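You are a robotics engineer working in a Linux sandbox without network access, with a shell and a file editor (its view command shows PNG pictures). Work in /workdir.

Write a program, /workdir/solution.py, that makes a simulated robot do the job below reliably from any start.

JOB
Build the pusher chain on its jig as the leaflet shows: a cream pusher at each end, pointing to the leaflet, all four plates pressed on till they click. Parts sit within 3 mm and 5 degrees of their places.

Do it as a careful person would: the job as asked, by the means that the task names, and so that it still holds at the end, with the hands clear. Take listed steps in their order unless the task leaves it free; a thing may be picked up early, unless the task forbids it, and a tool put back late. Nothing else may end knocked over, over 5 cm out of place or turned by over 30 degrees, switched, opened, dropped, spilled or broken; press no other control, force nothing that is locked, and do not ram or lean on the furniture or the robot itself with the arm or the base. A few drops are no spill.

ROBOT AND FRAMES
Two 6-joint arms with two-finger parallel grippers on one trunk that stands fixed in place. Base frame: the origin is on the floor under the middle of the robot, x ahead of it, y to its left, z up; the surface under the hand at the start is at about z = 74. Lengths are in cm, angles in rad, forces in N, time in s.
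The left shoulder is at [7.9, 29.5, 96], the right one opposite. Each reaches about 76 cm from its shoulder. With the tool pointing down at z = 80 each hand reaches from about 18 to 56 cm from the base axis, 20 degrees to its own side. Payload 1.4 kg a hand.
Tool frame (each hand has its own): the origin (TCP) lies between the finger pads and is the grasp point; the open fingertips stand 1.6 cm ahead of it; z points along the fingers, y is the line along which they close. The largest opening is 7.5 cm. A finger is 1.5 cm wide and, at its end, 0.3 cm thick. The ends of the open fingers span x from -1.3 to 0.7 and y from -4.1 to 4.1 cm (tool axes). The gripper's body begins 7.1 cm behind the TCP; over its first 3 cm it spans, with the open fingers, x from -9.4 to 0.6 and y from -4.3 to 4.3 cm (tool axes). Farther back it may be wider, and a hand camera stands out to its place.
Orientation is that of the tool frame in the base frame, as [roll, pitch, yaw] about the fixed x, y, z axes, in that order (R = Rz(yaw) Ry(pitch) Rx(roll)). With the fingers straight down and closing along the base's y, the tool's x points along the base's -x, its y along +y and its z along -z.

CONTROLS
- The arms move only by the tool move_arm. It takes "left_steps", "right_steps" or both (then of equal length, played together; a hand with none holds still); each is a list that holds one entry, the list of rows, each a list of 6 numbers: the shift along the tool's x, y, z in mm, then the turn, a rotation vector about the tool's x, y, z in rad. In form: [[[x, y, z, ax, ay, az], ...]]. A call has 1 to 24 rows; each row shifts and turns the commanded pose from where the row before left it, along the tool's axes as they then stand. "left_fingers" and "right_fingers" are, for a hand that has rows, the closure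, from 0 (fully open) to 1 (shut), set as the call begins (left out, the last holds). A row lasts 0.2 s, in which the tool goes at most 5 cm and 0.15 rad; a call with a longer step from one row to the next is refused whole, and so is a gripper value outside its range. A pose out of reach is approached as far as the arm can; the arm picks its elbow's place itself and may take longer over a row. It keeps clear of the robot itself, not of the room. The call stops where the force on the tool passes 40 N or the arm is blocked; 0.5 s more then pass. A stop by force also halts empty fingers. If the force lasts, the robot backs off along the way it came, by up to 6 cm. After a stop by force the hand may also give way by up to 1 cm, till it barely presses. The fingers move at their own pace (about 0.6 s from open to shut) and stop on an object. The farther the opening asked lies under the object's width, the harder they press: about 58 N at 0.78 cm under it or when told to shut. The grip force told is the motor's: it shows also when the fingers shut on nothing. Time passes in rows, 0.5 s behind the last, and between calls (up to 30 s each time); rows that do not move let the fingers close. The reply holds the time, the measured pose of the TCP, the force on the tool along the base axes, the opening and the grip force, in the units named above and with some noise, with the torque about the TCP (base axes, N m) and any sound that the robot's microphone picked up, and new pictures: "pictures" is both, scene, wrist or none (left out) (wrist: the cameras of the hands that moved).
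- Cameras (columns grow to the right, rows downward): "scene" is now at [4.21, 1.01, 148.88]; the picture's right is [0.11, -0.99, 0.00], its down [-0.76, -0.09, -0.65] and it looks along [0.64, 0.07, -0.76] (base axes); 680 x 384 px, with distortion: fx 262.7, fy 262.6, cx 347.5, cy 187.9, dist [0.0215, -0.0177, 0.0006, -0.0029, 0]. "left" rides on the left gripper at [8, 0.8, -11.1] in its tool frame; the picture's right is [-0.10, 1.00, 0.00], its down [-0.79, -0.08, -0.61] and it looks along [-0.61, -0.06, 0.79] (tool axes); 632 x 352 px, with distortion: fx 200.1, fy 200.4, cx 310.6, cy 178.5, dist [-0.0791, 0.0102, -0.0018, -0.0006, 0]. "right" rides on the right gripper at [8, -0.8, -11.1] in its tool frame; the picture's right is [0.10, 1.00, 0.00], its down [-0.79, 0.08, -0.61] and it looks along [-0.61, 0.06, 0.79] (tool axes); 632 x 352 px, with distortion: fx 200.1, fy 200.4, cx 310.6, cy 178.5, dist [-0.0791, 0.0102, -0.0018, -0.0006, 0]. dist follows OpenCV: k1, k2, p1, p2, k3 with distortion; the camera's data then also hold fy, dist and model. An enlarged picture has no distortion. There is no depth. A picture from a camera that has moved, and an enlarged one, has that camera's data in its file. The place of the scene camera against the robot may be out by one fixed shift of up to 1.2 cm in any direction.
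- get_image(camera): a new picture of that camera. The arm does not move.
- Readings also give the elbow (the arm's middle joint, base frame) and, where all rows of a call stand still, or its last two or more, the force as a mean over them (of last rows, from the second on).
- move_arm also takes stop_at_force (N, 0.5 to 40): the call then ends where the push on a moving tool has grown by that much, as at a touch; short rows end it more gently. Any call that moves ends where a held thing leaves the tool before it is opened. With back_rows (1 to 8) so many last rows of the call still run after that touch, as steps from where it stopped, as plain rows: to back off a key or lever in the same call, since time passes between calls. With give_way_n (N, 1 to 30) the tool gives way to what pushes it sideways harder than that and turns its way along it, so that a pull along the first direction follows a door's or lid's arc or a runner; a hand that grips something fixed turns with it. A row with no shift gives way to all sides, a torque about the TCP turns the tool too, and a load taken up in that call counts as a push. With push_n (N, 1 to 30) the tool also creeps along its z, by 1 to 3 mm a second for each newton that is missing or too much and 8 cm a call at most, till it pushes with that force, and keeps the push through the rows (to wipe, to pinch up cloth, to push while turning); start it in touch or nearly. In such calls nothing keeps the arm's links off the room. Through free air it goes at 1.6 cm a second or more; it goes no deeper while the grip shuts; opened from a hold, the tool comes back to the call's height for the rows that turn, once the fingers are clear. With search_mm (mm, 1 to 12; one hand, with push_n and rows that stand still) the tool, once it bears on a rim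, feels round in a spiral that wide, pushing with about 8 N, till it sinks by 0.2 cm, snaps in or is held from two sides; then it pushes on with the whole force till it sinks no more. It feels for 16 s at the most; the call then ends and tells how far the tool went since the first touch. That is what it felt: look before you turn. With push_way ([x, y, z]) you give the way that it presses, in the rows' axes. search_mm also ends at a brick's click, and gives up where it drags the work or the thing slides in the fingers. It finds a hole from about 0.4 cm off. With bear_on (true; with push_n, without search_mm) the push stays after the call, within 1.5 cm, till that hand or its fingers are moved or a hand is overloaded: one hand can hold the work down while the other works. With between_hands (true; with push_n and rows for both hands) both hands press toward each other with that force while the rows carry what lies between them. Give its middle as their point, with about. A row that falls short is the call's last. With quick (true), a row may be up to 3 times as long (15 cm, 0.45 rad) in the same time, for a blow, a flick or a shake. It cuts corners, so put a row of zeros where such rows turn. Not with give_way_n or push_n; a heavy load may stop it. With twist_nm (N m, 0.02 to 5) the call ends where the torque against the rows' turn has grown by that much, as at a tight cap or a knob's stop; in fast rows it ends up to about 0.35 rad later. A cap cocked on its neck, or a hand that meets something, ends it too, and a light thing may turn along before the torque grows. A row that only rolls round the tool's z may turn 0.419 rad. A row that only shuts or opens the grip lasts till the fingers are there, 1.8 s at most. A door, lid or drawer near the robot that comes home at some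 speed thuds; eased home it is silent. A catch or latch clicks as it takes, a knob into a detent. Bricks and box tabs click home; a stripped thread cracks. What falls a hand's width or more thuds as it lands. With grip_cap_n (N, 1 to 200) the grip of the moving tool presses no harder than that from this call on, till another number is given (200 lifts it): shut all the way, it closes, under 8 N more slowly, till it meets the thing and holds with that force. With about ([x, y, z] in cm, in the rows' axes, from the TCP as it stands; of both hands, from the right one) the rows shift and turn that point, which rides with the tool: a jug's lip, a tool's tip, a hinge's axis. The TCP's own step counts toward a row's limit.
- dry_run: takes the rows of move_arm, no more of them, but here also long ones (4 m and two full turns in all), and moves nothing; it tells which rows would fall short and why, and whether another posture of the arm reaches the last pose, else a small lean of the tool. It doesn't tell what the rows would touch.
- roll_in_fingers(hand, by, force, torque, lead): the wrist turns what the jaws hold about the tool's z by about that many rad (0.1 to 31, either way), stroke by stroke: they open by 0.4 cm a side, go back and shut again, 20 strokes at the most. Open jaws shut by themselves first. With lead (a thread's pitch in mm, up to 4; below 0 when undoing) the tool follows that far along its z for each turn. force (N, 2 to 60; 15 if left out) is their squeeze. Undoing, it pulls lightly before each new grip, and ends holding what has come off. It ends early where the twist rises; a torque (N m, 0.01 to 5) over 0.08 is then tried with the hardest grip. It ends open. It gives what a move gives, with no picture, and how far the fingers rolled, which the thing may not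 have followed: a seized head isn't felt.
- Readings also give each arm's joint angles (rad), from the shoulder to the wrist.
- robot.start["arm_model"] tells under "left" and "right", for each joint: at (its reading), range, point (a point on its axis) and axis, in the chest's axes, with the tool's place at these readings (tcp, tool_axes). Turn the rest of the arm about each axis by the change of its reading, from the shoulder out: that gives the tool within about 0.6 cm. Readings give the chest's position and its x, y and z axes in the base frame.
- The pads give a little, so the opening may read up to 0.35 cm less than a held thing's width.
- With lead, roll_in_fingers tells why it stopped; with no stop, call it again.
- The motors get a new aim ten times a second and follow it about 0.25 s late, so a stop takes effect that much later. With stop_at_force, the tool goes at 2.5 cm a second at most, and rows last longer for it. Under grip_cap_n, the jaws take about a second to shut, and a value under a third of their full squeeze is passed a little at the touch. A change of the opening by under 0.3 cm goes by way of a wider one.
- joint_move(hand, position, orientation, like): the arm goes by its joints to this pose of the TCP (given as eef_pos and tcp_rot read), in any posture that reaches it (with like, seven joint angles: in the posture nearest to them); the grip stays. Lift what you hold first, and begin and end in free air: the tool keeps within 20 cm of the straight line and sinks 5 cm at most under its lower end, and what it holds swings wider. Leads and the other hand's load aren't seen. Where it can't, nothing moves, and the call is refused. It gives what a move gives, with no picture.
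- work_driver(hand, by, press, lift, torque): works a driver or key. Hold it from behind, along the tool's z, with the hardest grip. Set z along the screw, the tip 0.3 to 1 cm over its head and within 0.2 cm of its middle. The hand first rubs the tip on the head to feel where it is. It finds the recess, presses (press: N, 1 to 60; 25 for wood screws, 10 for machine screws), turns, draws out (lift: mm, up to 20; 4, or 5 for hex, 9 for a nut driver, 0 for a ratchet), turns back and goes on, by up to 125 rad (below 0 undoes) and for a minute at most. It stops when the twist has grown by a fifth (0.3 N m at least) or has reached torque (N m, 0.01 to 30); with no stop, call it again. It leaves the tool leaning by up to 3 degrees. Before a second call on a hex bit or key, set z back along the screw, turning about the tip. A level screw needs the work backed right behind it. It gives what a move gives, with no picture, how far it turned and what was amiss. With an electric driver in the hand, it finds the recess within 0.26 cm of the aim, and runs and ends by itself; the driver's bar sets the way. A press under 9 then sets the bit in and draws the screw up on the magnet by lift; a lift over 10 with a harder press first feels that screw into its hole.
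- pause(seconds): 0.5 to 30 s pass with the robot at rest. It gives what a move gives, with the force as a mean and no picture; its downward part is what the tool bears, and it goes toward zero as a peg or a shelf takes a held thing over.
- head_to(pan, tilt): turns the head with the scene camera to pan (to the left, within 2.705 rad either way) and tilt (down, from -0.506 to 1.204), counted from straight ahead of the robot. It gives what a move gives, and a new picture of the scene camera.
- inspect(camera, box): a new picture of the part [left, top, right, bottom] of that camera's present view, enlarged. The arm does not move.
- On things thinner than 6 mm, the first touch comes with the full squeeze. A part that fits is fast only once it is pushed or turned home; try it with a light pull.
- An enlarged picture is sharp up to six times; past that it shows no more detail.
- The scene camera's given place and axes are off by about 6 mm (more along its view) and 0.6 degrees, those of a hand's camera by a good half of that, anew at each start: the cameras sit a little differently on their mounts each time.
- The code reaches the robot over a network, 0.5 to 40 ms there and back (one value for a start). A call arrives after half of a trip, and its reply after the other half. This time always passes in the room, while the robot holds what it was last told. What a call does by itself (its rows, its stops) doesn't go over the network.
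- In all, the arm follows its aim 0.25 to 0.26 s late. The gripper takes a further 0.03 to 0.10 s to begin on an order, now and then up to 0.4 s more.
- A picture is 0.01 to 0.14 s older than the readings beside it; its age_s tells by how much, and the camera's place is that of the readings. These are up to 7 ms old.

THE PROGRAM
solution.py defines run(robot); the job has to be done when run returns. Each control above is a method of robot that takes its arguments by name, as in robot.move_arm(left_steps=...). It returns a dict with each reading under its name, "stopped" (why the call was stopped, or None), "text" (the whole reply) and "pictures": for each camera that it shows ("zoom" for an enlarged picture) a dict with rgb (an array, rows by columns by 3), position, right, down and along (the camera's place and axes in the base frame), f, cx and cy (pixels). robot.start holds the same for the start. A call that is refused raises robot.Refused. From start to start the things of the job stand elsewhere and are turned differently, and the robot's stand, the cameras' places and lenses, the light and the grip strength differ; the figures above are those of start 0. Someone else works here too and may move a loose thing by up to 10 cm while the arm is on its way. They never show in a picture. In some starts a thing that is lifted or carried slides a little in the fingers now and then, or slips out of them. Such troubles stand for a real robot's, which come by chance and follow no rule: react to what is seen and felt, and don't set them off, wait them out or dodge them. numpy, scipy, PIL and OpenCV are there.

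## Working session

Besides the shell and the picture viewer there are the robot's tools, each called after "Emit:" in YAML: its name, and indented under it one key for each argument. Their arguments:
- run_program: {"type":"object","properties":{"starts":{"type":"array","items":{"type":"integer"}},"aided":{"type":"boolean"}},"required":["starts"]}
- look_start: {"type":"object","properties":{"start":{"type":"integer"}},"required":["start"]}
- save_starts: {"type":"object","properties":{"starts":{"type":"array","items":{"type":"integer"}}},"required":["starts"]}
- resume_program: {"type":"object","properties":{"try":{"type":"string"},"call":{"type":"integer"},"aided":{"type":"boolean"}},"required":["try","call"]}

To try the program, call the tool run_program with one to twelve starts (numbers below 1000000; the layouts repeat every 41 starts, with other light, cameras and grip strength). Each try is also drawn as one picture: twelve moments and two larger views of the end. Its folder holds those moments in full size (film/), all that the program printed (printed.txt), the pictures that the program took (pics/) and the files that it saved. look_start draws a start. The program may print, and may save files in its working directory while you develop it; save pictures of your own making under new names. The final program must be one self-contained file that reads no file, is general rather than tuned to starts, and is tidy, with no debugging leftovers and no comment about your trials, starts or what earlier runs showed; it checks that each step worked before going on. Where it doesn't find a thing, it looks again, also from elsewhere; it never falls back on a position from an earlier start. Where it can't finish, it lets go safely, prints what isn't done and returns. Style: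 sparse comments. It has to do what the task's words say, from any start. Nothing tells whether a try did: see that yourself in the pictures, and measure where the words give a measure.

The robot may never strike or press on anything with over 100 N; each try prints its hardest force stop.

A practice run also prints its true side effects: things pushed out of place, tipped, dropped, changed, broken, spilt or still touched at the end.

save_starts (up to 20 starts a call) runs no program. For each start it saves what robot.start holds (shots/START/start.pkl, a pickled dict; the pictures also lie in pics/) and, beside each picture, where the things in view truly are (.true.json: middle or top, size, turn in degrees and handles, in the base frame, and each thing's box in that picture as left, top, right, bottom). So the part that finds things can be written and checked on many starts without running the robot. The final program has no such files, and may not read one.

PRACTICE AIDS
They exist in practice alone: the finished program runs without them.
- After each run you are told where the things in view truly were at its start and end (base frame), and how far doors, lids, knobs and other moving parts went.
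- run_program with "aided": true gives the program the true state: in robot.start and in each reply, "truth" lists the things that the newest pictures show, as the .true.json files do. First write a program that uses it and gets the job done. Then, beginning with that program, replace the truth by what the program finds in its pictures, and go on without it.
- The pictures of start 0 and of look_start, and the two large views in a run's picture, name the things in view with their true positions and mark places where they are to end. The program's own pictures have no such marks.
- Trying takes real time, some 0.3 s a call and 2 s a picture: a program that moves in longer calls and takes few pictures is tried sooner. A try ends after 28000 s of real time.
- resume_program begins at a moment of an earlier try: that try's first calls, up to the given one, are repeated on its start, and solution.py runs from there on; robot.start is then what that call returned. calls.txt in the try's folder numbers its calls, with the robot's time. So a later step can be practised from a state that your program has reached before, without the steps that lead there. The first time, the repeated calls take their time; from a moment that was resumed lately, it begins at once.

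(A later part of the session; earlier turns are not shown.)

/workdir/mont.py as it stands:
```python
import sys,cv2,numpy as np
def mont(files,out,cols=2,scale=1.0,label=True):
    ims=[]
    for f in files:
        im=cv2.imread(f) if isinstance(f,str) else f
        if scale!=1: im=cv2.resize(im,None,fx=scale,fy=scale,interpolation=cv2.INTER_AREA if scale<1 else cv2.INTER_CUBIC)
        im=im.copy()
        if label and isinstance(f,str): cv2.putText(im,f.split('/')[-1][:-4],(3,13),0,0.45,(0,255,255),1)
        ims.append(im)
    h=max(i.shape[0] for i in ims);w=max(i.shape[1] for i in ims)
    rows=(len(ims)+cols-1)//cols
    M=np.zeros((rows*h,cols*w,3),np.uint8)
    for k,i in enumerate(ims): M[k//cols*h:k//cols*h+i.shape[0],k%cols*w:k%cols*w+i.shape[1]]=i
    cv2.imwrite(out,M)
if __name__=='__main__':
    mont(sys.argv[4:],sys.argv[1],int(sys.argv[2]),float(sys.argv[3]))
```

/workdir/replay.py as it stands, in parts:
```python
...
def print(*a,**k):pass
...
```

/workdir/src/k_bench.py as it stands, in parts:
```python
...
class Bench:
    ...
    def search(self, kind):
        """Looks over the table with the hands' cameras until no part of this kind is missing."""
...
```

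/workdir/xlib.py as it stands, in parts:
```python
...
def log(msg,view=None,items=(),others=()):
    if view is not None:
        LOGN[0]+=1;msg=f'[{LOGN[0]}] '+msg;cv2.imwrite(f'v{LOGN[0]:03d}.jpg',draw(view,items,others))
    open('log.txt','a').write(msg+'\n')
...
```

Emit:
run_program:
  starts: [1,3,6,11,13,18,19,47,51,52,54,43]
  aided: true

```text
start 1: the program ran to its end; ended at 1227 s after 937 calls; force stops 0; side effects: none; picture: runs/018_start1/film.png
truly, at the start (base frame, cm): pin link middle [30.5, 27.5, 75.4], turned -104.0 degrees; inner link middle [51.0, -34.7, 74.9], turned -44.0 degrees; pin link middle [55.3, 29.2, 75.4], turned 170.0 degrees; inner link middle [45.4, -25.3, 74.9], turned 156.0 degrees; pin link middle [34.3, 43.2, 75.4], turned 80.0 degrees; inner link middle [47.7, -19.2, 74.9], turned 28.0 degrees; pin link middle [46.4, 43.0, 75.4], turned 45.0 degrees; inner link middle [39.1, -13.6, 74.9], turned -66.0 degrees; pusher plate middle [31.5, 8.9, 75.3], turned 91.0 degrees; plain plate middle [29.4, 14.2, 75.3], turned 178.0 degrees; plain plate middle [31.1, -18.1, 74.2], turned 75.0 degrees; pusher plate middle [33.6, 0.2, 76.1], turned 18.0 degrees
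truly, at the end (base frame, cm): pin link middle [47.5, -4.0, 76.6], turned -90.0 degrees; inner link middle [47.5, 14.0, 76.4], turned 90.0 degrees; pin link middle [47.5, 3.2, 76.6], turned -90.0 degrees; inner link middle [47.5, -7.5, 76.4], turned -90.0 degrees; pin link middle [47.5, 17.6, 76.6], turned 90.0 degrees; inner link middle [47.5, 6.8, 76.4], turned 90.0 degrees; pin link middle [47.5, 10.4, 76.6], turned 90.0 degrees; inner link middle [47.5, -0.4, 76.4], turned 90.0 degrees; pusher plate middle [50.3, 17.6, 78.0], turned -90.0 degrees; plain plate middle [47.5, 3.2, 77.5], turned -90.0 degrees; plain plate middle [47.5, 10.4, 77.5], turned 90.0 degrees; pusher plate middle [50.3, -4.0, 78.0], turned -90.0 degrees

start 3: the program ran to its end; ended at 1171 s after 846 calls; force stops 0; side effects: none; picture: runs/018_start3/film.png
truly, at the start (base frame, cm): pin link middle [62.9, 25.6, 75.4], turned 148.0 degrees; inner link middle [45.6, -19.0, 74.9], turned -165.0 degrees; pin link middle [48.4, 21.2, 75.4], turned -86.0 degrees; inner link middle [55.5, -31.5, 74.9], turned 179.0 degrees; pin link middle [41.0, 25.6, 75.4], turned 74.0 degrees; inner link middle [44.7, -32.6, 74.9], turned 131.0 degrees; pin link middle [33.3, 40.5, 75.4], turned -9.0 degrees; inner link middle [38.4, -33.9, 74.9], turned -108.0 degrees; pusher plate middle [41.3, 8.1, 75.5], turned -72.0 degrees; plain plate middle [31.7, 18.7, 74.2], turned -73.0 degrees; plain plate middle [51.9, -10.0, 75.6], turned 85.0 degrees; pusher plate middle [39.5, -7.3, 75.8], turned -91.0 degrees
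truly, at the end (base frame, cm): pin link middle [52.5, -9.0, 76.6], turned 89.0 degrees; inner link middle [52.5, -5.4, 76.4], turned 90.0 degrees; pin link middle [52.5, -1.8, 76.6], turned -90.0 degrees; inner link middle [52.5, 1.8, 76.4], turned 89.0 degrees; pin link middle [52.5, 12.5, 76.6], turned 90.0 degrees; inner link middle [52.5, 8.9, 76.4], turned 90.0 degrees; pin link middle [52.5, 5.3, 76.6], turned -91.0 degrees; inner link middle [52.5, -12.6, 76.4], turned 90.0 degrees; pusher plate middle [55.4, 12.5, 78.0], turned -90.0 degrees; plain plate middle [52.5, 5.3, 77.5], turned 90.0 degrees; plain plate middle [52.5, -1.8, 77.5], turned 90.0 degrees; pusher plate middle [55.3, -9.0, 78.0], turned -91.0 degrees

start 6: the program ran to its end; ended at 1675 s after 1311 calls; force stops 0; side effects: none; picture: runs/018_start6/film.png
truly, at the start (base frame, cm): pin link middle [37.7, 40.8, 75.4], turned 11.0 degrees; inner link middle [37.0, -0.4, 74.9], turned 67.0 degrees; pin link middle [55.6, 36.1, 75.4], turned -145.0 degrees; inner link middle [68.4, -5.6, 74.9], turned -169.0 degrees; pin link middle [41.8, 23.3, 75.4], turned -111.0 degrees; inner link middle [46.2, -38.4, 74.9], turned 162.0 degrees; pin link middle [54.1, 24.6, 75.4], turned 13.0 degrees; inner link middle [67.5, -43.3, 74.9], turned 176.0 degrees; pusher plate middle [56.3, 4.3, 76.1], turned 154.0 degrees; plain plate middle [47.4, 8.3, 74.8], turned -8.0 degrees; plain plate middle [50.8, -18.0, 74.8], turned -174.0 degrees; pusher plate middle [50.4, -12.3, 74.8], turned -176.0 degrees
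truly, at the end (base frame, cm): pin link middle [57.3, -1.8, 76.8], turned -90.0 degrees; inner link middle [57.7, 9.0, 76.6], turned -86.0 degrees; pin link middle [57.5, -9.0, 76.7], turned -90.0 degrees; inner link middle [57.4, 1.8, 76.7], turned 87.0 degrees; pin link middle [57.5, 12.5, 76.7], turned -89.0 degrees; inner link middle [57.5, -12.6, 76.4], turned -89.0 degrees; pin link middle [57.7, 5.4, 76.8], turned 86.0 degrees; inner link middle [57.4, -5.4, 76.6], turned -87.0 degrees; pusher plate middle [60.4, 12.6, 78.1], turned -89.0 degrees; plain plate middle [57.4, -1.8, 77.8], turned 90.0 degrees; plain plate middle [57.6, 5.4, 77.8], turned 86.0 degrees; pusher plate middle [60.3, -9.0, 78.0], turned -90.0 degrees

start 11: the program ran to its end; ended at 1369 s after 1019 calls; force stops 0; side effects: none; picture: runs/018_start11/film.png
truly, at the start (base frame, cm): pin link middle [36.2, 19.2, 75.4], turned -145.0 degrees; inner link middle [38.5, -22.8, 74.9], turned 98.0 degrees; pin link middle [37.9, 35.9, 75.4], turned -146.0 degrees; inner link middle [38.7, -14.4, 74.9], turned 158.0 degrees; pin link middle [64.0, 44.7, 75.4], turned 82.0 degrees; inner link middle [50.3, -20.4, 74.9], turned 40.0 degrees; pin link middle [46.4, 52.7, 75.4], turned 95.0 degrees; inner link middle [51.0, -13.6, 74.9], turned 61.0 degrees; pusher plate middle [55.0, 21.0, 75.9], turned -36.0 degrees; plain plate middle [41.0, 26.4, 75.0], turned -115.0 degrees; plain plate middle [48.0, -6.4, 74.6], turned -180.0 degrees; pusher plate middle [54.6, 10.3, 75.9], turned -155.0 degrees
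truly, at the end (base frame, cm): pin link middle [57.5, 22.5, 76.6], turned -89.0 degrees; inner link middle [57.6, 18.9, 76.4], turned -90.0 degrees; pin link middle [57.5, 15.3, 76.6], turned -90.0 degrees; inner link middle [57.6, 11.8, 76.4], turned 90.0 degrees; pin link middle [57.5, 1.1, 76.6], turned 90.0 degrees; inner link middle [57.6, 4.6, 76.4], turned 90.0 degrees; pin link middle [57.5, 8.2, 76.6], turned 90.0 degrees; inner link middle [57.5, -2.5, 76.4], turned 90.0 degrees; pusher plate middle [60.4, 1.1, 78.0], turned -89.0 degrees; plain plate middle [57.5, 15.3, 77.5], turned 90.0 degrees; plain plate middle [57.5, 8.2, 77.5], turned 90.0 degrees; pusher plate middle [60.4, 22.5, 78.0], turned -89.0 degrees

start 13: the program ran to its end; ended at 1210 s after 913 calls; force stops 0; side effects: none; picture: runs/018_start13/film.png
truly, at the start (base frame, cm): pin link middle [49.5, 21.6, 75.4], turned 34.0 degrees; inner link middle [48.1, -34.4, 74.9], turned 79.0 degrees; pin link middle [37.6, 23.8, 75.4], turned 73.0 degrees; inner link middle [37.5, -5.6, 74.9], turned -77.0 degrees; pin link middle [60.4, 46.5, 75.4], turned -46.0 degrees; inner link middle [54.3, -23.6, 74.9], turned -6.0 degrees; pin link middle [51.4, 37.8, 75.4], turned -157.0 degrees; inner link middle [47.1, -45.1, 74.9], turned 75.0 degrees; pusher plate middle [57.2, 10.2, 76.1], turned -17.0 degrees; plain plate middle [42.4, 5.8, 75.8], turned -76.0 degrees; plain plate middle [47.1, -16.5, 74.6], turned 163.0 degrees; pusher plate middle [46.2, -7.7, 75.3], turned 36.0 degrees
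truly, at the end (base frame, cm): pin link middle [57.5, 5.3, 76.6], turned 90.0 degrees; inner link middle [57.5, 8.9, 76.4], turned -90.0 degrees; pin link middle [57.5, 12.5, 76.6], turned 89.0 degrees; inner link middle [57.5, -12.6, 76.4], turned -89.0 degrees; pin link middle [57.5, -1.9, 76.6], turned -91.0 degrees; inner link middle [57.5, -5.5, 76.4], turned -90.0 degrees; pin link middle [57.5, -9.0, 76.6], turned 90.0 degrees; inner link middle [57.5, 1.7, 76.4], turned 91.0 degrees; pusher plate middle [60.3, 12.5, 78.0], turned -91.0 degrees; plain plate middle [57.5, 5.3, 77.5], turned -90.0 degrees; plain plate middle [57.5, -1.9, 77.5], turned -91.0 degrees; pusher plate middle [60.3, -9.0, 78.0], turned -90.0 degrees

start 18: the program ran to its end; ended at 1202 s after 902 calls; force stops 0; side effects: none; picture: runs/018_start18/film.png
truly, at the start (base frame, cm): pin link middle [35.0, 25.5, 75.4], turned -172.0 degrees; inner link middle [68.2, -47.8, 74.9], turned -153.0 degrees; pin link middle [45.9, 16.9, 75.4], turned -160.0 degrees; inner link middle [43.0, -35.3, 74.9], turned -19.0 degrees; pin link middle [54.2, 32.7, 75.4], turned 148.0 degrees; inner link middle [34.7, -47.8, 74.9], turned -142.0 degrees; pin link middle [36.3, 14.1, 75.4], turned 69.0 degrees; inner link middle [56.9, -31.4, 74.9], turned 179.0 degrees; pusher plate middle [49.7, -1.5, 75.9], turned -99.0 degrees; plain plate middle [54.0, 5.8, 75.6], turned -170.0 degrees; plain plate middle [51.7, -16.7, 75.7], turned 135.0 degrees; pusher plate middle [49.5, -13.5, 75.9], turned -103.0 degrees
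truly, at the end (base frame, cm): pin link middle [52.5, -14.0, 76.6], turned 90.0 degrees; inner link middle [52.5, 3.9, 76.4], turned -89.0 degrees; pin link middle [52.5, 0.3, 76.6], turned -90.0 degrees; inner link middle [52.5, -10.4, 76.4], turned -91.0 degrees; pin link middle [52.5, -6.8, 76.6], turned 91.0 degrees; inner link middle [52.5, -17.6, 76.4], turned 90.0 degrees; pin link middle [52.5, 7.5, 76.6], turned 89.0 degrees; inner link middle [52.5, -3.2, 76.4], turned -91.0 degrees; pusher plate middle [55.3, -14.0, 78.0], turned -90.0 degrees; plain plate middle [52.5, 0.3, 77.5], turned 89.0 degrees; plain plate middle [52.5, -6.8, 77.5], turned -89.0 degrees; pusher plate middle [55.4, 7.5, 78.0], turned -91.0 degrees

start 19: the program ran to its end; ended at 1192 s after 891 calls; force stops 0; side effects: none; picture: runs/018_start19/film.png
truly, at the start (base frame, cm): pin link middle [41.5, 4.6, 75.4], turned 65.0 degrees; inner link middle [48.2, -20.2, 74.9], turned 64.0 degrees; pin link middle [52.0, 29.9, 75.4], turned 61.0 degrees; inner link middle [35.8, -38.9, 74.9], turned -33.0 degrees; pin link middle [33.9, 29.4, 75.4], turned -37.0 degrees; inner link middle [32.5, -18.1, 74.9], turned -168.0 degrees; pin link middle [27.9, 31.7, 75.4], turned -90.0 degrees; inner link middle [36.3, -28.8, 74.9], turned -78.0 degrees; pusher plate middle [46.4, 14.2, 76.1], turned -146.0 degrees; plain plate middle [38.1, 24.2, 74.2], turned 1.0 degrees; plain plate middle [46.3, -7.8, 75.6], turned -150.0 degrees; pusher plate middle [34.3, 1.0, 76.3], turned -90.0 degrees
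truly, at the end (base frame, cm): pin link middle [47.5, 3.2, 76.6], turned 90.0 degrees; inner link middle [47.5, -7.5, 76.4], turned 90.0 degrees; pin link middle [47.5, 10.4, 76.6], turned 89.0 degrees; inner link middle [47.5, -0.4, 76.4], turned 90.0 degrees; pin link middle [47.5, 17.6, 76.6], turned -90.0 degrees; inner link middle [47.5, 14.0, 76.4], turned -89.0 degrees; pin link middle [47.5, -4.0, 76.6], turned -90.0 degrees; inner link middle [47.5, 6.8, 76.4], turned -90.0 degrees; pusher plate middle [50.3, 17.6, 78.0], turned -90.0 degrees; plain plate middle [47.5, 10.4, 77.5], turned -91.0 degrees; plain plate middle [47.5, 3.2, 77.5], turned -90.0 degrees; pusher plate middle [50.3, -4.0, 78.0], turned -90.0 degrees

start 47: the program ran to its end; ended at 1427 s after 1031 calls; force stops 1, the hardest at 40 N; side effects: none; picture: runs/018_start47/film.png
truly, at the start (base frame, cm): pin link middle [37.7, 40.8, 75.4], turned 11.0 degrees; inner link middle [37.0, -0.4, 74.9], turned 67.0 degrees; pin link middle [55.6, 36.1, 75.4], turned -145.0 degrees; inner link middle [68.4, -5.6, 74.9], turned -169.0 degrees; pin link middle [41.8, 23.3, 75.4], turned -111.0 degrees; inner link middle [46.2, -38.4, 74.9], turned 162.0 degrees; pin link middle [54.1, 24.6, 75.4], turned 13.0 degrees; inner link middle [67.5, -43.3, 74.9], turned 176.0 degrees; pusher plate middle [56.3, 4.3, 76.1], turned 154.0 degrees; plain plate middle [47.4, 8.3, 74.8], turned -8.0 degrees; plain plate middle [50.8, -18.0, 74.8], turned -174.0 degrees; pusher plate middle [50.4, -12.3, 74.8], turned -176.0 degrees
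truly, at the end (base frame, cm): pin link middle [57.5, -9.0, 76.6], turned 90.0 degrees; inner link middle [57.5, 9.0, 76.4], turned -91.0 degrees; pin link middle [57.5, -1.8, 76.6], turned -90.0 degrees; inner link middle [57.5, -12.6, 76.4], turned -90.0 degrees; pin link middle [57.5, 12.5, 76.6], turned -89.0 degrees; inner link middle [57.5, -5.4, 76.4], turned 91.0 degrees; pin link middle [57.5, 5.4, 76.6], turned 90.0 degrees; inner link middle [57.4, 1.8, 76.4], turned 90.0 degrees; pusher plate middle [60.3, 12.6, 78.0], turned -89.0 degrees; plain plate middle [57.5, 5.4, 77.5], turned -90.0 degrees; plain plate middle [57.5, -1.8, 77.5], turned 90.0 degrees; pusher plate middle [60.4, -9.0, 78.0], turned -90.0 degrees

start 51: the program ran to its end; ended at 1369 s after 997 calls; force stops 0; side effects: none; picture: runs/018_start51/film.png
truly, at the start (base frame, cm): pin link middle [45.5, 31.1, 75.4], turned 25.0 degrees; inner link middle [46.2, -28.6, 74.9], turned 74.0 degrees; pin link middle [34.8, 23.3, 75.4], turned 52.0 degrees; inner link middle [38.2, -19.1, 74.9], turned -111.0 degrees; pin link middle [50.7, 38.6, 75.4], turned -80.0 degrees; inner link middle [45.4, -35.8, 74.9], turned 42.0 degrees; pin link middle [43.1, 38.1, 75.4], turned -45.0 degrees; inner link middle [55.6, -27.9, 74.9], turned -67.0 degrees; pusher plate middle [40.1, 11.2, 75.7], turned 118.0 degrees; plain plate middle [47.8, 12.7, 74.8], turned -90.0 degrees; plain plate middle [44.5, -8.9, 74.6], turned 170.0 degrees; pusher plate middle [35.2, -3.4, 75.5], turned 73.0 degrees
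truly, at the end (base frame, cm): pin link middle [52.5, 10.4, 76.6], turned 90.0 degrees; inner link middle [52.5, 6.8, 76.4], turned 89.0 degrees; pin link middle [52.5, 17.5, 76.6], turned 90.0 degrees; inner link middle [52.5, -0.4, 76.4], turned 91.0 degrees; pin link middle [52.5, -4.0, 76.6], turned -91.0 degrees; inner link middle [52.5, -7.6, 76.4], turned -90.0 degrees; pin link middle [52.5, 3.2, 76.6], turned -90.0 degrees; inner link middle [52.5, 13.9, 76.4], turned 91.0 degrees; pusher plate middle [55.4, 17.5, 78.0], turned -90.0 degrees; plain plate middle [52.5, 3.2, 77.5], turned 90.0 degrees; plain plate middle [52.5, 10.4, 77.5], turned 90.0 degrees; pusher plate middle [55.3, -4.0, 78.0], turned -91.0 degrees

start 52: the program ran to its end; ended at 2059 s after 1509 calls; force stops 0; side effects: none; picture: runs/018_start52/film.png
truly, at the start (base frame, cm): pin link middle [36.2, 19.2, 75.4], turned -145.0 degrees; inner link middle [38.5, -22.8, 74.9], turned 98.0 degrees; pin link middle [37.9, 35.9, 75.4], turned -146.0 degrees; inner link middle [38.7, -14.4, 74.9], turned 158.0 degrees; pin link middle [64.0, 44.7, 75.4], turned 82.0 degrees; inner link middle [50.3, -20.4, 74.9], turned 40.0 degrees; pin link middle [46.4, 52.7, 75.4], turned 95.0 degrees; inner link middle [51.0, -13.6, 74.9], turned 61.0 degrees; pusher plate middle [55.0, 21.0, 75.9], turned -36.0 degrees; plain plate middle [41.0, 26.4, 75.0], turned -115.0 degrees; plain plate middle [48.0, -6.4, 74.6], turned -180.0 degrees; pusher plate middle [54.6, 10.3, 75.9], turned -155.0 degrees
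truly, at the end (base frame, cm): pin link middle [57.5, 22.5, 76.6], turned -90.0 degrees; inner link middle [59.5, 11.6, 76.2], turned -89.0 degrees; pin link middle [57.5, 15.4, 76.6], turned -89.0 degrees; inner link middle [57.5, 18.9, 76.4], turned -89.0 degrees; pin link middle [57.5, 1.0, 76.6], turned 90.0 degrees; inner link middle [57.6, 11.8, 76.4], turned 90.0 degrees; pin link middle [57.5, 8.2, 76.6], turned 90.0 degrees; inner link middle [57.5, -2.5, 76.4], turned 89.0 degrees; pusher plate middle [50.7, 31.8, 74.7], turned -14.0 degrees; plain plate middle [41.0, 26.4, 75.0], turned -115.0 degrees; plain plate middle [48.0, -6.4, 74.6], turned -180.0 degrees; pusher plate middle [44.1, 34.3, 74.7], turned 15.0 degrees

start 54: the program ran to its end; ended at 1228 s after 954 calls; force stops 0; side effects: none; picture: runs/018_start54/film.png
truly, at the start (base frame, cm): pin link middle [49.5, 21.6, 75.4], turned 34.0 degrees; inner link middle [48.1, -34.4, 74.9], turned 79.0 degrees; pin link middle [37.6, 23.8, 75.4], turned 73.0 degrees; inner link middle [37.6, -5.5, 74.9], turned -77.0 degrees; pin link middle [60.4, 46.6, 75.4], turned -45.0 degrees; inner link middle [54.3, -23.6, 74.9], turned -6.0 degrees; pin link middle [51.4, 37.8, 75.4], turned -157.0 degrees; inner link middle [47.1, -45.0, 74.9], turned 75.0 degrees; pusher plate middle [57.2, 10.2, 76.1], turned -17.0 degrees; plain plate middle [42.4, 5.8, 75.8], turned -76.0 degrees; plain plate middle [47.1, -16.5, 74.6], turned 163.0 degrees; pusher plate middle [46.2, -7.7, 75.3], turned 36.0 degrees
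truly, at the end (base frame, cm): pin link middle [57.5, 5.4, 76.6], turned 90.0 degrees; inner link middle [57.5, 9.0, 76.4], turned 90.0 degrees; pin link middle [57.5, 12.5, 76.6], turned 90.0 degrees; inner link middle [57.5, -12.5, 76.4], turned -90.0 degrees; pin link middle [57.5, -1.8, 76.6], turned -90.0 degrees; inner link middle [57.5, -5.4, 76.4], turned -90.0 degrees; pin link middle [57.5, -9.0, 76.6], turned -90.0 degrees; inner link middle [57.5, 1.8, 76.4], turned 90.0 degrees; pusher plate middle [60.4, 12.5, 78.0], turned -90.0 degrees; plain plate middle [57.5, 5.4, 77.5], turned -90.0 degrees; plain plate middle [57.5, -1.8, 77.5], turned -90.0 degrees; pusher plate middle [60.4, -9.0, 78.0], turned -90.0 degrees

start 43: the program ran to its end; ended at 1174 s after 881 calls; force stops 0; side effects: none; picture: runs/018_start43/film.png
truly, at the start (base frame, cm): pin link middle [35.6, 33.9, 75.4], turned -106.0 degrees; inner link middle [52.1, -34.2, 74.9], turned 73.0 degrees; pin link middle [54.9, 35.8, 75.4], turned 143.0 degrees; inner link middle [41.1, -23.8, 74.9], turned -124.0 degrees; pin link middle [65.7, 11.2, 75.4], turned 177.0 degrees; inner link middle [41.3, -35.4, 74.9], turned -178.0 degrees; pin link middle [42.4, 47.5, 75.4], turned 48.0 degrees; inner link middle [52.5, -18.2, 74.9], turned 1.0 degrees; pusher plate middle [30.7, 5.8, 74.8], turned 33.0 degrees; plain plate middle [39.4, 22.3, 74.2], turned 0.0 degrees; plain plate middle [52.7, -4.8, 75.6], turned 37.0 degrees; pusher plate middle [35.8, -4.8, 76.3], turned -32.0 degrees
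truly, at the end (base frame, cm): pin link middle [52.5, 17.5, 76.6], turned -90.0 degrees; inner link middle [52.5, -7.6, 76.4], turned -89.0 degrees; pin link middle [52.5, 3.2, 76.6], turned 89.0 degrees; inner link middle [52.5, -0.4, 76.4], turned -89.0 degrees; pin link middle [52.5, -4.0, 76.6], turned -91.0 degrees; inner link middle [52.5, 6.8, 76.4], turned 90.0 degrees; pin link middle [52.5, 10.4, 76.6], turned 91.0 degrees; inner link middle [52.5, 13.9, 76.4], turned 89.0 degrees; pusher plate middle [55.3, -4.0, 78.0], turned -91.0 degrees; plain plate middle [52.5, 10.4, 77.5], turned 91.0 degrees; plain plate middle [52.5, 3.2, 77.5], turned 89.0 degrees; pusher plate middle [55.4, 17.5, 78.0], turned -90.0 degrees
```

```bash
cd /workdir; for s in 1 3 6 11 13 18 19 47 51 52 54 43; do echo "--- $s"; grep -E 'Setback|NOT SEAT|STOP|CRASH|Not done|AGAIN|chain is built|blocked' runs/018_start$s/log.txt | cut -c1-150| uniq -c; done
cat > /tmp/inn.py <<'E'
import glob,re,sys
for f in sorted(glob.glob(f'/workdir/runs/{sys.argv[1]}_start*/log.txt')):
    out=[];on=False
    for l in open(f):
        if l.startswith('== '):
            m=re.search(r'== (\w+).* (\w+) w(\S+)/\S+ pitch (\d+) to (\S+)',l);on=m.group(1)=='inner' and '[' not in m.group(5)
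            if on: out.append([f'{m.group(2)[0]}{m.group(3)}/{m.group(4)}:'])
        elif on:
            if ' over:' in l: out[-1].append(0)
            m=re.search(r'down (\S+):',l)
            if m and float(m.group(1))>0: out[-1][-1]+=1
    print(f.split('/')[-2],'  '.join(o[0]+','.join(map(str,o[1:])) for o in out))
E
python /tmp/inn.py 018
```

```text
--- 1
      1 NOT SEATED
      1 Setback: the plain plate has not clicked
      1 The chain is built, and all four plates have clicked.
--- 3
      1 The chain is built, and all four plates have clicked.
--- 6
      1 blocked [ 4.19 -0.85  0.96]
      1 Setback: the fingers do not get round the plain plate
      1 Setback: one plain plate is not where it was seen
      1 blocked [ 4.29 -1.63  6.51]
      1 Setback: the fingers do not get round the plain plate
      1 blocked [ 3.41 -0.25  6.19]
      1 Setback: the fingers do not get round the plain plate
      1    AGAIN check
      1 Setback: the plain plate is not rightly between the fingers
      1 The chain is built, and all four plates have clicked.
--- 11
      1 The chain is built, and all four plates have clicked.
--- 13
      1 The chain is built, and all four plates have clicked.
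--- 18
      1 The chain is built, and all four plates have clicked.
--- 19
      1    AGAIN check
      1 Setback: the pin link is not rightly between the fingers
      1 The chain is built, and all four plates have clicked.
--- 47
      1 STOP stopped in row 21 (left hand): the force on the tool passed its limit at 40 N (the readings are from after the stop); the commanded pose is now t
      1 NOT SEATED
      1 Setback: the left arm fell short: stopped in row 21 (left hand): the force on the tool passed its limit at 40 N (the readings are from after the stop)
      1 The chain is built, and all four plates have clicked.
--- 51
      1 Setback: one plain plate is not where it was seen
      1 The chain is built, and all four plates have clicked.
--- 52
      1 STOP stopped in row 1 (left hand): the held thing left the tool; the commanded pose is now the measured one [0.35 1.14 0.8  0.89 1.7  0.29] []
      1 NOT SEATED
      1 Setback: the left arm fell short: stopped in row 1 (left hand): the held thing left the tool; the commanded pose is now the measured one
      2 Setback: one inner link is not where it was seen
      1 NOT SEATED
      1 Setback: the inner link does not go into its place
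     11 Setback: no inner link is to be found within reach
      1 Not done: inner link 3, plain plate 1, plain plate 2, pusher plate 1, pusher plate 2
--- 54
      1 The chain is built, and all four plates have clicked.
--- 43
      1 The chain is built, and all four plates have clicked.
018_start1 r1.8/2:4  r1.8/15:4  l1.8/1:3  l1.8/0:6
018_start11 l5.4/22:4  l5.4/22:9  r5.4/37:7  l5.4/30:3
018_start13 r5.4/22:4  r5.4/30:3  l1.8/30:1  r5.4/37:8
018_start18 r1.8/0:4  r1.8/7:8  r1.8/22:6  l1.8/7:5
018_start19 r1.8/0:5  r1.8/15:8  l5.4/23:4  l1.8/7:3
018_start3 r1.8/7:5  r1.8/8:4  l1.8/7:5  l1.8/14:3
018_start43 r1.8/8:4  r5.4/22:4  l1.8/7:3  l1.8/22:10
018_start47 l1.8/14:  l1.8/15:4  r1.8/30:3  r5.4/29:4  l1.8/31:1
018_start51 r1.8/8:5  r1.8/16:5  l1.8/8:6  l1.8/7:9
018_start52 l5.4/22:3  l5.4/22:  l5.4/22:4  r5.4/37:14,14,14,14  r5.4/37:14,13
018_start54 r5.4/22:3  r5.4/30:11  l1.8/31:4  r5.4/37:8
018_start6 l1.8/14:1  r5.4/23:6  l1.8/31:4  r5.4/30:4
```

```bash
cd /workdir; L=runs/018_start52/log.txt; n=$(grep -n '== inner' $L | sed -n 2p | cut -d: -f1); grep -n '== ' $L | cut -c1-130; sed -n "$n,\$p" $L | grep -v -E 'servo|trim|  part ' | head -150 | cut -c1-170
```

```text
59:== pusher plate [52.54 18.82] left w1.2/1.2 pitch 15 to [48.87 29.   74.  ] cost 1.8
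71:== pusher plate [52.67 12.79] left w1.2/1.2 pitch 15 to [43.92 31.42 74.  ] cost 2.1
83:== pin link [35.32 19.03] left w4.38/4.38 pitch 23 to -10.8 cost 0.8
104:== pin link [36.95 35.82] left w4.38/4.38 pitch 23 to -3.6 cost 0.9
124:== pin link [45.55 52.7 ] left w4.38/4.38 pitch 30 to 3.6 cost 1.4
144:== pin link [63.3  44.67] left w4.38/4.38 pitch 38 to 10.8 cost 2.4
176:== inner link [ 38.07 -14.81] right w1.8/1.8 pitch 0 to [ 38.43 -10.4   74.  ] cost 3.8
188:== inner link [ 38.57 -10.14] left w5.4/5.4 pitch 22 to -7.200000000000001 cost 2.1
215:== inner link [ 37.92 -23.34] right w1.8/1.8 pitch 1 to [39.6 -9.3 74. ] cost 4.1
227:== inner link [39.53 -9.12] left w5.4/5.4 pitch 22 to 0.0 cost 2.5
281:== inner link [ 49.78 -20.81] right w1.8/1.8 pitch 8 to [ 40.91 -11.59  74.  ] cost 4.4
293:== inner link [ 40.82 -11.29] left w5.4/5.4 pitch 22 to 0.0 cost 2.6
322:== inner link [ 50.4  -13.93] right w5.4/5.4 pitch 37 to 14.4 cost 4.6
491:== inner link [ 50.78 -13.8 ] right w5.4/5.4 pitch 37 to 14.4 cost 6.3
== inner link [ 38.57 -10.14] left w5.4/5.4 pitch 22 to -7.200000000000001 cost 2.1
[51] locate inner link [0.82] ends 0.65 face 1.00 share 1.00 tilt 0.4 z 74.07 d [-1.38 -0.79 -0.16  0.14  0.    0.03]
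shut gap 5.12 for 5.4 touches False miss [ 0.48 -0.62 -0.18  0.32  0.19  0.09] F [-2.28  3.15  0.62]
[52] in hand 0.82 share 0.86 gap 5.12 d [-0.06 -0.03 -0.41  0.04 -0.06 -0.12]
[53] in hand 0.80 share 0.86 gap 5.12 d [ 0.08  0.02 -0.23  0.16  0.61  0.09]
[54] jig 0.69 n 548 d [-0.59  0.24  1.19 -0.03  0.37  0.  ]
[55] in hand 0.80 share 0.86 gap 5.12 d [-0.07  0.02  0.1  -0.   -0.31 -0.  ]
[56] jig 0.71 n 539 d [-0.37  0.14  0.02  0.03  0.05  0.05]
  over: at [ 0.01 -0.16 23.6 ] rot [-0.06  0.06 -0.02] F [-3.3  1.   0.1] gap 5.12
  down 2.15: at [ 0.67  0.09 20.03] rot [ 0.29 -0.02 -0.09] F [-2.8  0.2  1.3] gap 5.12
  down 1.95: at [ 0.13  0.04 17.07] rot [ 0.23  0.15 -0.08] F [ 1.8 -0.1  3.3] gap 5.12
  down 1.75: at [-0.12 -1.15 13.82] rot [-0.05  0.2  -0.05] F [-3.7  1.2  1.2] gap 5.12
  down -0.10: at [-0.1  -0.82 -0.1 ] rot [-0.02  0.19 -0.05] F [-3.3  1.   5. ] gap 5.12
  down -0.10: at [-0.09 -0.75  0.1 ] rot [-0.01  0.19 -0.05] F [-1.75  0.47  3.82] gap 5.12
[57] jig 0.66 n 396 d [ 0.36 -0.09 -0.09  0.09  0.04 -0.03]
[58] examine 0.53 [-0.21 -1.21  1.43] rot [ 0.12  0.07 -0.22]
[59] locate inner link [0.8] ends 0.72 face 1.00 share 1.00 tilt 0.8 z 73.89 d [-1.48 -1.38 -1.96 -0.26  1.25 -0.01]
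== inner link [ 37.92 -23.34] right w1.8/1.8 pitch 1 to [39.6 -9.3 74. ] cost 4.1
[60] locate inner link [0.78] ends 0.72 face 0.50 share 1.00 tilt 0.1 z 73.91 d [-1.07  0.39  0.26  0.5   0.69  0.1 ]
shut gap 1.68 for 1.8 touches False miss [ 1.89 -1.16 -0.7   0.19  0.03 -0.09] F [-0.64  0.27  0.88]
[61] in hand 0.72 share 0.77 gap 1.68 d [ 0.99 -0.01 -0.83  0.15  0.15 -0.06]
[62] in hand 0.80 share 0.77 gap 1.68 d [-0.02 -0.02  0.07 -0.46 -0.08  0.05]
[63] locate inner link [0.78] ends 0.64 face 1.00 share 1.00 tilt 0.2 z 74.09 d [-0.76  1.84  0.93  0.23 -0.03  0.47]
== inner link [39.53 -9.12] left w5.4/5.4 pitch 22 to 0.0 cost 2.5
[64] locate inner link [0.78] ends 0.64 face 1.00 share 1.00 tilt 0.3 z 74.08 d [-1.03 -0.75 -0.15  0.05  0.13 -0.27]
shut gap 5.12 for 5.4 touches False miss [ 0.21 -1.2   0.62  0.05  0.07 -0.42] F [ 0.4  -0.46 -0.01]
[65] in hand 0.78 share 0.87 gap 5.12 d [ 1.56 -0.06  0.36  0.01  0.06 -0.26]
[66] in hand 0.80 share 0.87 gap 5.12 d [ 0.28 -0.01 -0.5  -0.28  0.75 -0.21]
[67] jig 0.63 n 603 d [-0.32  0.36  1.65  0.23  0.48  0.14]
STOP stopped in row 1 (left hand): the held thing left the tool; the commanded pose is now the measured one [0.35 1.14 0.8  0.89 1.7  0.29] []
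NOT SEATED
Setback: the left arm fell short: stopped in row 1 (left hand): the held thing left the tool; the commanded pose is now the measured one
   pusher plate [0.93 0.92] next 0.49
   inner link [0.87 0.84 0.79 0.45] next 0.39
   plain plate [0.88 0.81] next 0.58

[68] locate inner link [0.26] ends 0.11 face 0.55 share 1.00 tilt 0.4 z 76.99 d [-15.68  -8.79  14.93  -0.35  -4.05  -1.58]
[69] locate inner link [0.3] ends 0.11 face 0.70 share 1.00 tilt 2.0 z 76.67 d [-11.99  -1.34  11.7    1.33  -5.51   0.71]
Setback: one inner link is not where it was seen
   pusher plate [0.93 0.92] next 0.49
   inner link [0.87 0.84 0.8  0.4 ] next 0.29
   plain plate [0.87 0.82] next 0.49

[70] locate inner link [0.3] ends 0.11 face 0.70 share 1.00 tilt 2.2 z 76.66 d [-12.04  -1.3   11.57   1.37  -5.58   0.71]
[71] locate inner link [0.3] ends 0.12 face 0.70 share 1.00 tilt 2.4 z 76.67 d [-12.11  -1.27  11.62   1.58  -5.59   0.85]
Setback: one inner link is not where it was seen
   pusher plate [0.93 0.93] next 0.49
   inner link [0.87 0.84 0.79] next 0.37
   plain plate [0.87 0.82] next 0.57

[72] locate inner link [0.79] ends 0.76 face 1.00 share 1.00 tilt 0.1 z 74.11 d [-1.1  -0.21  0.52  1.54  1.54 -0.34]
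[73] locate inner link [0.8] ends 0.71 face 1.00 share 0.63 tilt 0.2 z 74.09 d [-0.72 -0.14  0.52  1.07  1.31 -0.41]
== inner link [ 49.78 -20.81] right w1.8/1.8 pitch 8 to [ 40.91 -11.59  74.  ] cost 4.4
[74] locate inner link [0.75] ends 0.74 face 1.00 share 1.00 tilt 0.1 z 74.07 d [-0.56  0.45 -0.39  0.01 -0.02  0.13]
shut gap 1.64 for 1.8 touches False miss [-0.54 -0.04  0.01  0.09 -0.14  0.21] F [-0.89 -0.21 -0.04]
[75] in hand 0.76 share 0.76 gap 1.64 d [-0.41 -0.    0.17 -0.13  0.4   0.21]
[76] in hand 0.73 share 0.76 gap 1.64 d [ 0.04 -0.02 -0.11 -0.08  0.02 -0.09]
[77] locate inner link [0.81] ends 0.67 face 1.00 share 1.00 tilt 0.3 z 74.13 d [-0.89  3.02  1.25  0.2   0.24  0.17]
== inner link [ 40.82 -11.29] left w5.4/5.4 pitch 22 to 0.0 cost 2.6
[78] locate inner link [0.8] ends 0.62 face 1.00 share 1.00 tilt 0.4 z 74.11 d [-1.27 -1.24 -0.19  0.07  0.   -0.17]
shut gap 5.12 for 5.4 touches False miss [ 0.97 -0.65  0.23 -0.07 -0.14  0.11] F [ 2.5  -2.19 -0.29]
[79] in hand 0.81 share 0.87 gap 5.12 d [ 0.97 -0.05  0.01 -0.03  0.13 -0.04]
[80] in hand 0.74 share 0.87 gap 5.12 d [ 0.13  0.04 -0.27 -0.03  0.53 -0.01]
[81] jig 0.60 n 601 d [-0.71  0.15  0.79 -0.03  0.76 -0.07]
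[82] in hand 0.70 share 0.87 gap 5.12 d [-0.01 -0.   -0.01  0.02 -0.1   0.01]
[83] jig 0.60 n 594 d [ 0.25  0.87 -0.45 -0.05  0.17  0.06]
  over: at [-0.06  0.3  19.06] rot [-0.22 -0.1   0.13] F [ 1.2  0.2 -0.6] gap 5.12
  down 2.15: at [-0.27 -0.16 16.15] rot [-0.12 -0.13  0.12] F [ 1.8 -1.3  0. ] gap 5.12
  down 1.95: at [-0.17  0.27 14.46] rot [-0.13 -0.43  0.12] F [ 0.9 -1.   0.2] gap 5.12
  down 1.75: at [-0.17  0.38 14.15] rot [-0.13 -0.44  0.12] F [-0.3 -0.5  0.5] gap 5.12
  down 1.55: at [ 0.65  0.4  10.98] rot [-0.43 -0.62  0.06] F [ 2.4 -1.2  0.1] gap 5.12
  down -0.10: at [0.44 0.17 1.21] rot [-0.2  -0.7   0.04] F [-3.2  1.1  3.5] gap 5.12
  down -0.10: at [0.49 0.31 1.37] rot [-0.18 -0.7   0.04] F [-3.06  0.63  3.02] gap 5.12
[84] jig 0.58 n 433 d [ 0.38 -0.67  1.03 -0.07  0.05 -0.13]
[85] examine 0.48 [0.08 0.57 0.58] rot [0.2  0.47 0.47]
[86] locate inner link [0.76] ends 0.59 face 1.00 share 1.00 tilt 0.5 z 74.11 d [-0.91 -0.71  0.21  0.    0.49  0.19]
== inner link [ 50.4  -13.93] right w5.4/5.4 pitch 37 to 14.4 cost 4.6
[87] locate inner link [0.74] ends 0.52 face 1.00 share 1.00 tilt 0.6 z 74.07 d [-0.49  0.33 -0.39 -0.01  0.08  0.12]
shut gap 5.12 for 5.4 touches False miss [-0.81 -0.45 -1.47 -0.01  0.03  0.18] F [-1.73 -1.1   1.79]
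[88] in hand 0.81 share 0.86 gap 5.12 d [-1.21 -0.03 -0.42 -0.28  0.18 -0.03]
[89] in hand 0.76 share 0.87 gap 5.12 d [ 0.82  0.04 -1.16  0.27  0.43  0.16]
[90] jig 0.68 n 358 d [ 0.56 -0.31  1.73 -0.09  0.49  0.08]
[91] in hand 0.76 share 0.88 gap 5.12 d [0.83 0.07 1.16 0.23 0.17 0.16]
[92] jig 0.68 n 352 d [ 0.25 -0.4   0.59  0.04  0.02  0.01]
  over: at [ 0.05  0.07 25.33] rot [-0.02 -0.05  0.  ] F [ 6.2  4.3 -1.3] gap 5.12
  down 2.15: at [-0.03  0.25 23.86] rot [0.09 0.01 0.01] F [ 1.3  0.6 -0.1] gap 5.12
  down 1.95: at [ 0.21  0.67 22.85] rot [ 0.28 -0.02 -0.01] F [-0.3 -0.1  0.7] gap 5.12
  down 1.75: at [-0.11  0.   20.87] rot [-0.01 -0.01  0.11] F [2.8 0.9 0.4] gap 5.12
  down 1.55: at [ 0.25 -0.55 19.44] rot [-0.04 -0.03  0.12] F [1.8 0.2 0.8] gap 5.12
  down 1.35: at [ 0.2  -0.47 17.64] rot [-0.05 -0.02  0.1 ] F [-6.1 -2.7  2.7] gap 5.12
  down 1.25: at [ 0.04 -0.46 17.5 ] rot [0.02 0.05 0.13] F [-4.5 -2.6  2.9] gap 5.12
  down 1.15: at [ 1.12  0.07 17.67] rot [ 0.27 -0.1  -0.2 ] F [1.4 2.5 2. ] gap 5.12
  down 1.05: at [-0.37 -0.21 17.59] rot [ 0.29 -0.18 -0.05] F [-2.5 -0.2  2.5] gap 5.12
  down 0.95: at [ 0.02 -0.12 17.46] rot [ 0.34 -0.32  0.02] F [-4.2 -2.1  2. ] gap 5.12
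  down 0.85: at [-0.8  -0.61 17.25] rot [ 0.48 -0.5   0.18] F [-0.6 -1.3  2.9] gap 5.12
  down 0.75: at [-0.5  -0.23 17.48] rot [ 0.67 -0.71  0.18] F [-0.6  0.8  5.2] gap 5.12
  down 0.65: at [-0.46 -0.29 17.14] rot [ 0.87 -1.18  0.08] F [-7.5 -4.7  3.8] gap 5.12
  down 0.55: at [-0.54 -0.3  17.06] rot [ 0.95 -1.17  0.14] F [-4.3 -1.9  4.3] gap 5.12
  down 0.45: at [ 0.03  0.19 17.47] rot [ 1.37 -1.15  0.04] F [-4.2 -2.3  2.2] gap 5.12
[93] in hand 0.78 share 0.87 gap 5.12 d [-0.58 -0.07  0.77 -0.66 -0.52 -0.41]
[94] jig 0.67 n 355 d [-0.28  0.48  0.02 -0.07  0.2  -0.12]
[95] in hand 0.76 share 0.88 gap 5.12 d [ 0.66  0.02 -0.92  0.51  0.73  0.26]
[96] jig 0.66 n 355 d [-0.19 -0.09 -0.38 -0.06 -0.03  0.  ]
  over: at [ 0.28 -0.02 26.88] rot [ 0.08 -0.09 -0.07] F [ 2.5  1.  -1.7] gap 5.12
  down 2.15: at [ 0.53 -0.34 19.16] rot [-0.09 -0.18 -0.1 ] F [-6.  -3.6  1.4] gap 5.12
  down 1.95: at [ 0.45 -1.   17.35] rot [ 0.04 -0.19  0.16] F [-4.8 -2.8  2.4] gap 5.12
  down 1.75: at [ 0.04 -0.58 17.62] rot [ 0.34 -0.32 -0.13] F [-1.  -0.3  1.5] gap 5.12
  down 1.55: at [ 0.41 -0.44 17.23] rot [ 0.41 -0.52  0.11] F [-2.3 -1.7  3.7] gap 5.12
  down 1.35: at [ 0.56 -0.49 16.52] rot [ 0.58 -0.65  0.  ] F [-3.6 -1.1  3.5] gap 5.12
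  down 1.25: at [-0.12 -0.31 16.96] rot [ 0.55 -0.68  0.07] F [-10.1  -5.7   3.2] gap 5.12
  down 1.15: at [-0.12 -0.45 16.92] rot [ 0.94 -1.09 -0.04] F [-5.9 -3.4  3.6] gap 5.12
  down 1.05: at [-0.35 -0.56 16.56] rot [ 1.4  -1.05  0.34] F [-7.  -3.6  3.7] gap 5.12
  down 0.95: at [-0.43  0.15 17.23] rot [ 1.43 -0.97 -0.07] F [-7.8 -3.5  2.8] gap 5.12
  down 0.85: at [-0.88 -0.25 17.37] rot [ 1.51 -1.18 -0.09] F [-2.1 -0.7  0.8] gap 5.12
  down 0.75: at [-0.88 -0.28 17.13] rot [ 1.46 -1.32 -0.12] F [-6.5 -2.9  4.3] gap 5.12
  down 0.65: at [ 0.19  0.41 17.02] rot [ 1.73 -2.3  -0.25] F [-4.9 -2.7  4.8] gap 5.12
  down 0.55: at [ 0.58 -0.07 16.53] rot [ 2.16 -2.62  0.16] F [2.6 3.1 3.2] gap 5.12
  down 0.45: at [-0.15 -0.25 16.47] rot [ 2.02 -2.64 -0.06] F [-4.4 -2.2  4.7] gap 5.12
[97] in hand 0.79 share 0.87 gap 5.12 d [-0.73 -0.    0.92 -0.57 -0.33 -0.31]
[98] jig 0.67 n 357 d [-0.44 -0.3  -0.16 -0.02  0.04  0.  ]
[99] in hand 0.76 share 0.88 gap 5.12 d [ 0.54  0.01 -0.8   0.44  0.59  0.21]
[100] jig 0.66 n 349 d [ 0.64  0.47  0.03 -0.03 -0.04  0.  ]
  over: at [-0.03  0.21 25.89] rot [-0.1   0.15  0.16] F [ 2.6  1.3 -0.3] gap 5.12
  down 2.15: at [-0.92  1.43 26.2 ] rot [0.18 0.35 0.17] F [ 1.9  1.5 -0.3] gap 5.12
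  down 1.95: at [-0.01 -0.28 23.11] rot [-0.    0.24  0.19] F [1.2 0.  0.6] gap 5.12
  down 1.75: at [-0.65 -0.03 23.12] rot [0.07 0.3  0.22] F [1.2 0.7 1. ] gap 5.12
  down 1.55: at [ 0.02 -0.45 20.36] rot [-0.05  0.23 -0.09] F [-1.8 -1.6  1.1] gap 5.12
  down 1.35: at [ 0.57 -0.37 17.83] rot [-0.08  0.09 -0.31] F [1.3 0.7 2.2] gap 5.12
  down 1.25: at [ 0.6  -0.47 17.66] rot [ 0.03 -0.2   0.03] F [-0.6 -0.6  2.5] gap 5.12
  down 1.15: at [-0.46 -0.75 17.61] rot [ 0.22 -0.5   0.25] F [-5.4 -2.9  3.9] gap 5.12
  down 1.05: at [-0.39 -0.64 17.68] rot [ 0.6  -0.43  0.09] F [2.6 2.9 1.3] gap 5.12
  down 0.95: at [ 0.58  0.05 17.57] rot [ 0.82 -0.61 -0.14] F [-3.5 -1.5  3. ] gap 5.12
  down 0.85: at [ 0.27 -0.1  17.78] rot [ 0.75 -0.78 -0.  ] F [2.1 1.8 0.5] gap 5.12
  down 0.75: at [-0.11 -0.49 17.41] rot [ 0.88 -0.85  0.13] F [-1.8  0.5  4.4] gap 5.12
  down 0.65: at [ 0.93  0.38 17.71] rot [ 1.1  -1.4  -0.03] F [0.8 1.1 3.9] gap 5.12
  down 0.55: at [-0.1  -0.7  17.15] rot [ 1.26 -1.25  0.  ] F [2.6 2.8 3.5] gap 5.12
  down 0.45: at [ 0.14 -0.44 16.93] rot [ 1.36 -1.32 -0.25] F [-3.2 -1.2  5.2] gap 5.12
[101] in hand 0.78 share 0.87 gap 5.12 d [-0.61 -0.04  0.84 -0.55 -0.44 -0.28]
[102] jig 0.66 n 356 d [-0.63 -0.19  0.06  0.08  0.06 -0.02]
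[103] in hand 0.75 share 0.88 gap 5.12 d [ 0.67  0.03 -1.    0.64  0.69  0.36]
[104] jig 0.66 n 355 d [ 0.62  0.28 -0.09 -0.03 -0.05  0.01]
  over: at [-0.1   0.2  28.11] rot [-0.18  0.34  0.18] F [ 1.7  1.5 -1. ] gap 5.12
  down 2.15: at [-1.01  1.31 26.49] rot [0.19 0.63 0.21] F [1.  1.  0.6] gap 5.12
  down 1.95: at [-0.6   1.15 23.3 ] rot [-0.    0.66 -0.33] F [-6.6 -3.9  1.3] gap 5.12
  down 1.75: at [ 0.23 -0.22 20.1 ] rot [-0.39  0.33  0.  ] F [1.3 0.5 0.8] gap 5.12
  down 1.55: at [ 0.24 -0.37 18.85] rot [-0.36  0.36  0.05] F [ 0.  -0.5  1.6] gap 5.12
  down 1.35: at [ 0.2  -0.13 18.8 ] rot [-0.37  0.34  0.01] F [-3.7 -1.8  1.6] gap 5.12
  down 1.25: at [ 0.03  0.11 19.08] rot [-0.46  0.29 -0.01] F [1.5 1.9 1.8] gap 5.12
  down 1.15: at [ 0.42 -0.45 17.39] rot [-0.26 -0.15 -0.09] F [-7.2 -2.7  3.4] gap 5.12
  down 1.05: at [ 0.01 -0.61 17.7 ] rot [-0.22 -0.05  0.07] F [-2.5 -0.7  2.6] gap 5.12
```

```bash
cd /workdir/runs/018_start52; python ../../mont.py /tmp/m.png 2 1 v067.jpg v069.jpg v071.jpg v083.jpg v090.jpg v092.jpg; ls film | tail -4; grep -n -i -B1 -A3 'left the tool' calls.txt | cut -c1-300 | head -20
```

```text
08_1206s.png
09_1408s.png
10_1741s.png
11_2059s.png
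```

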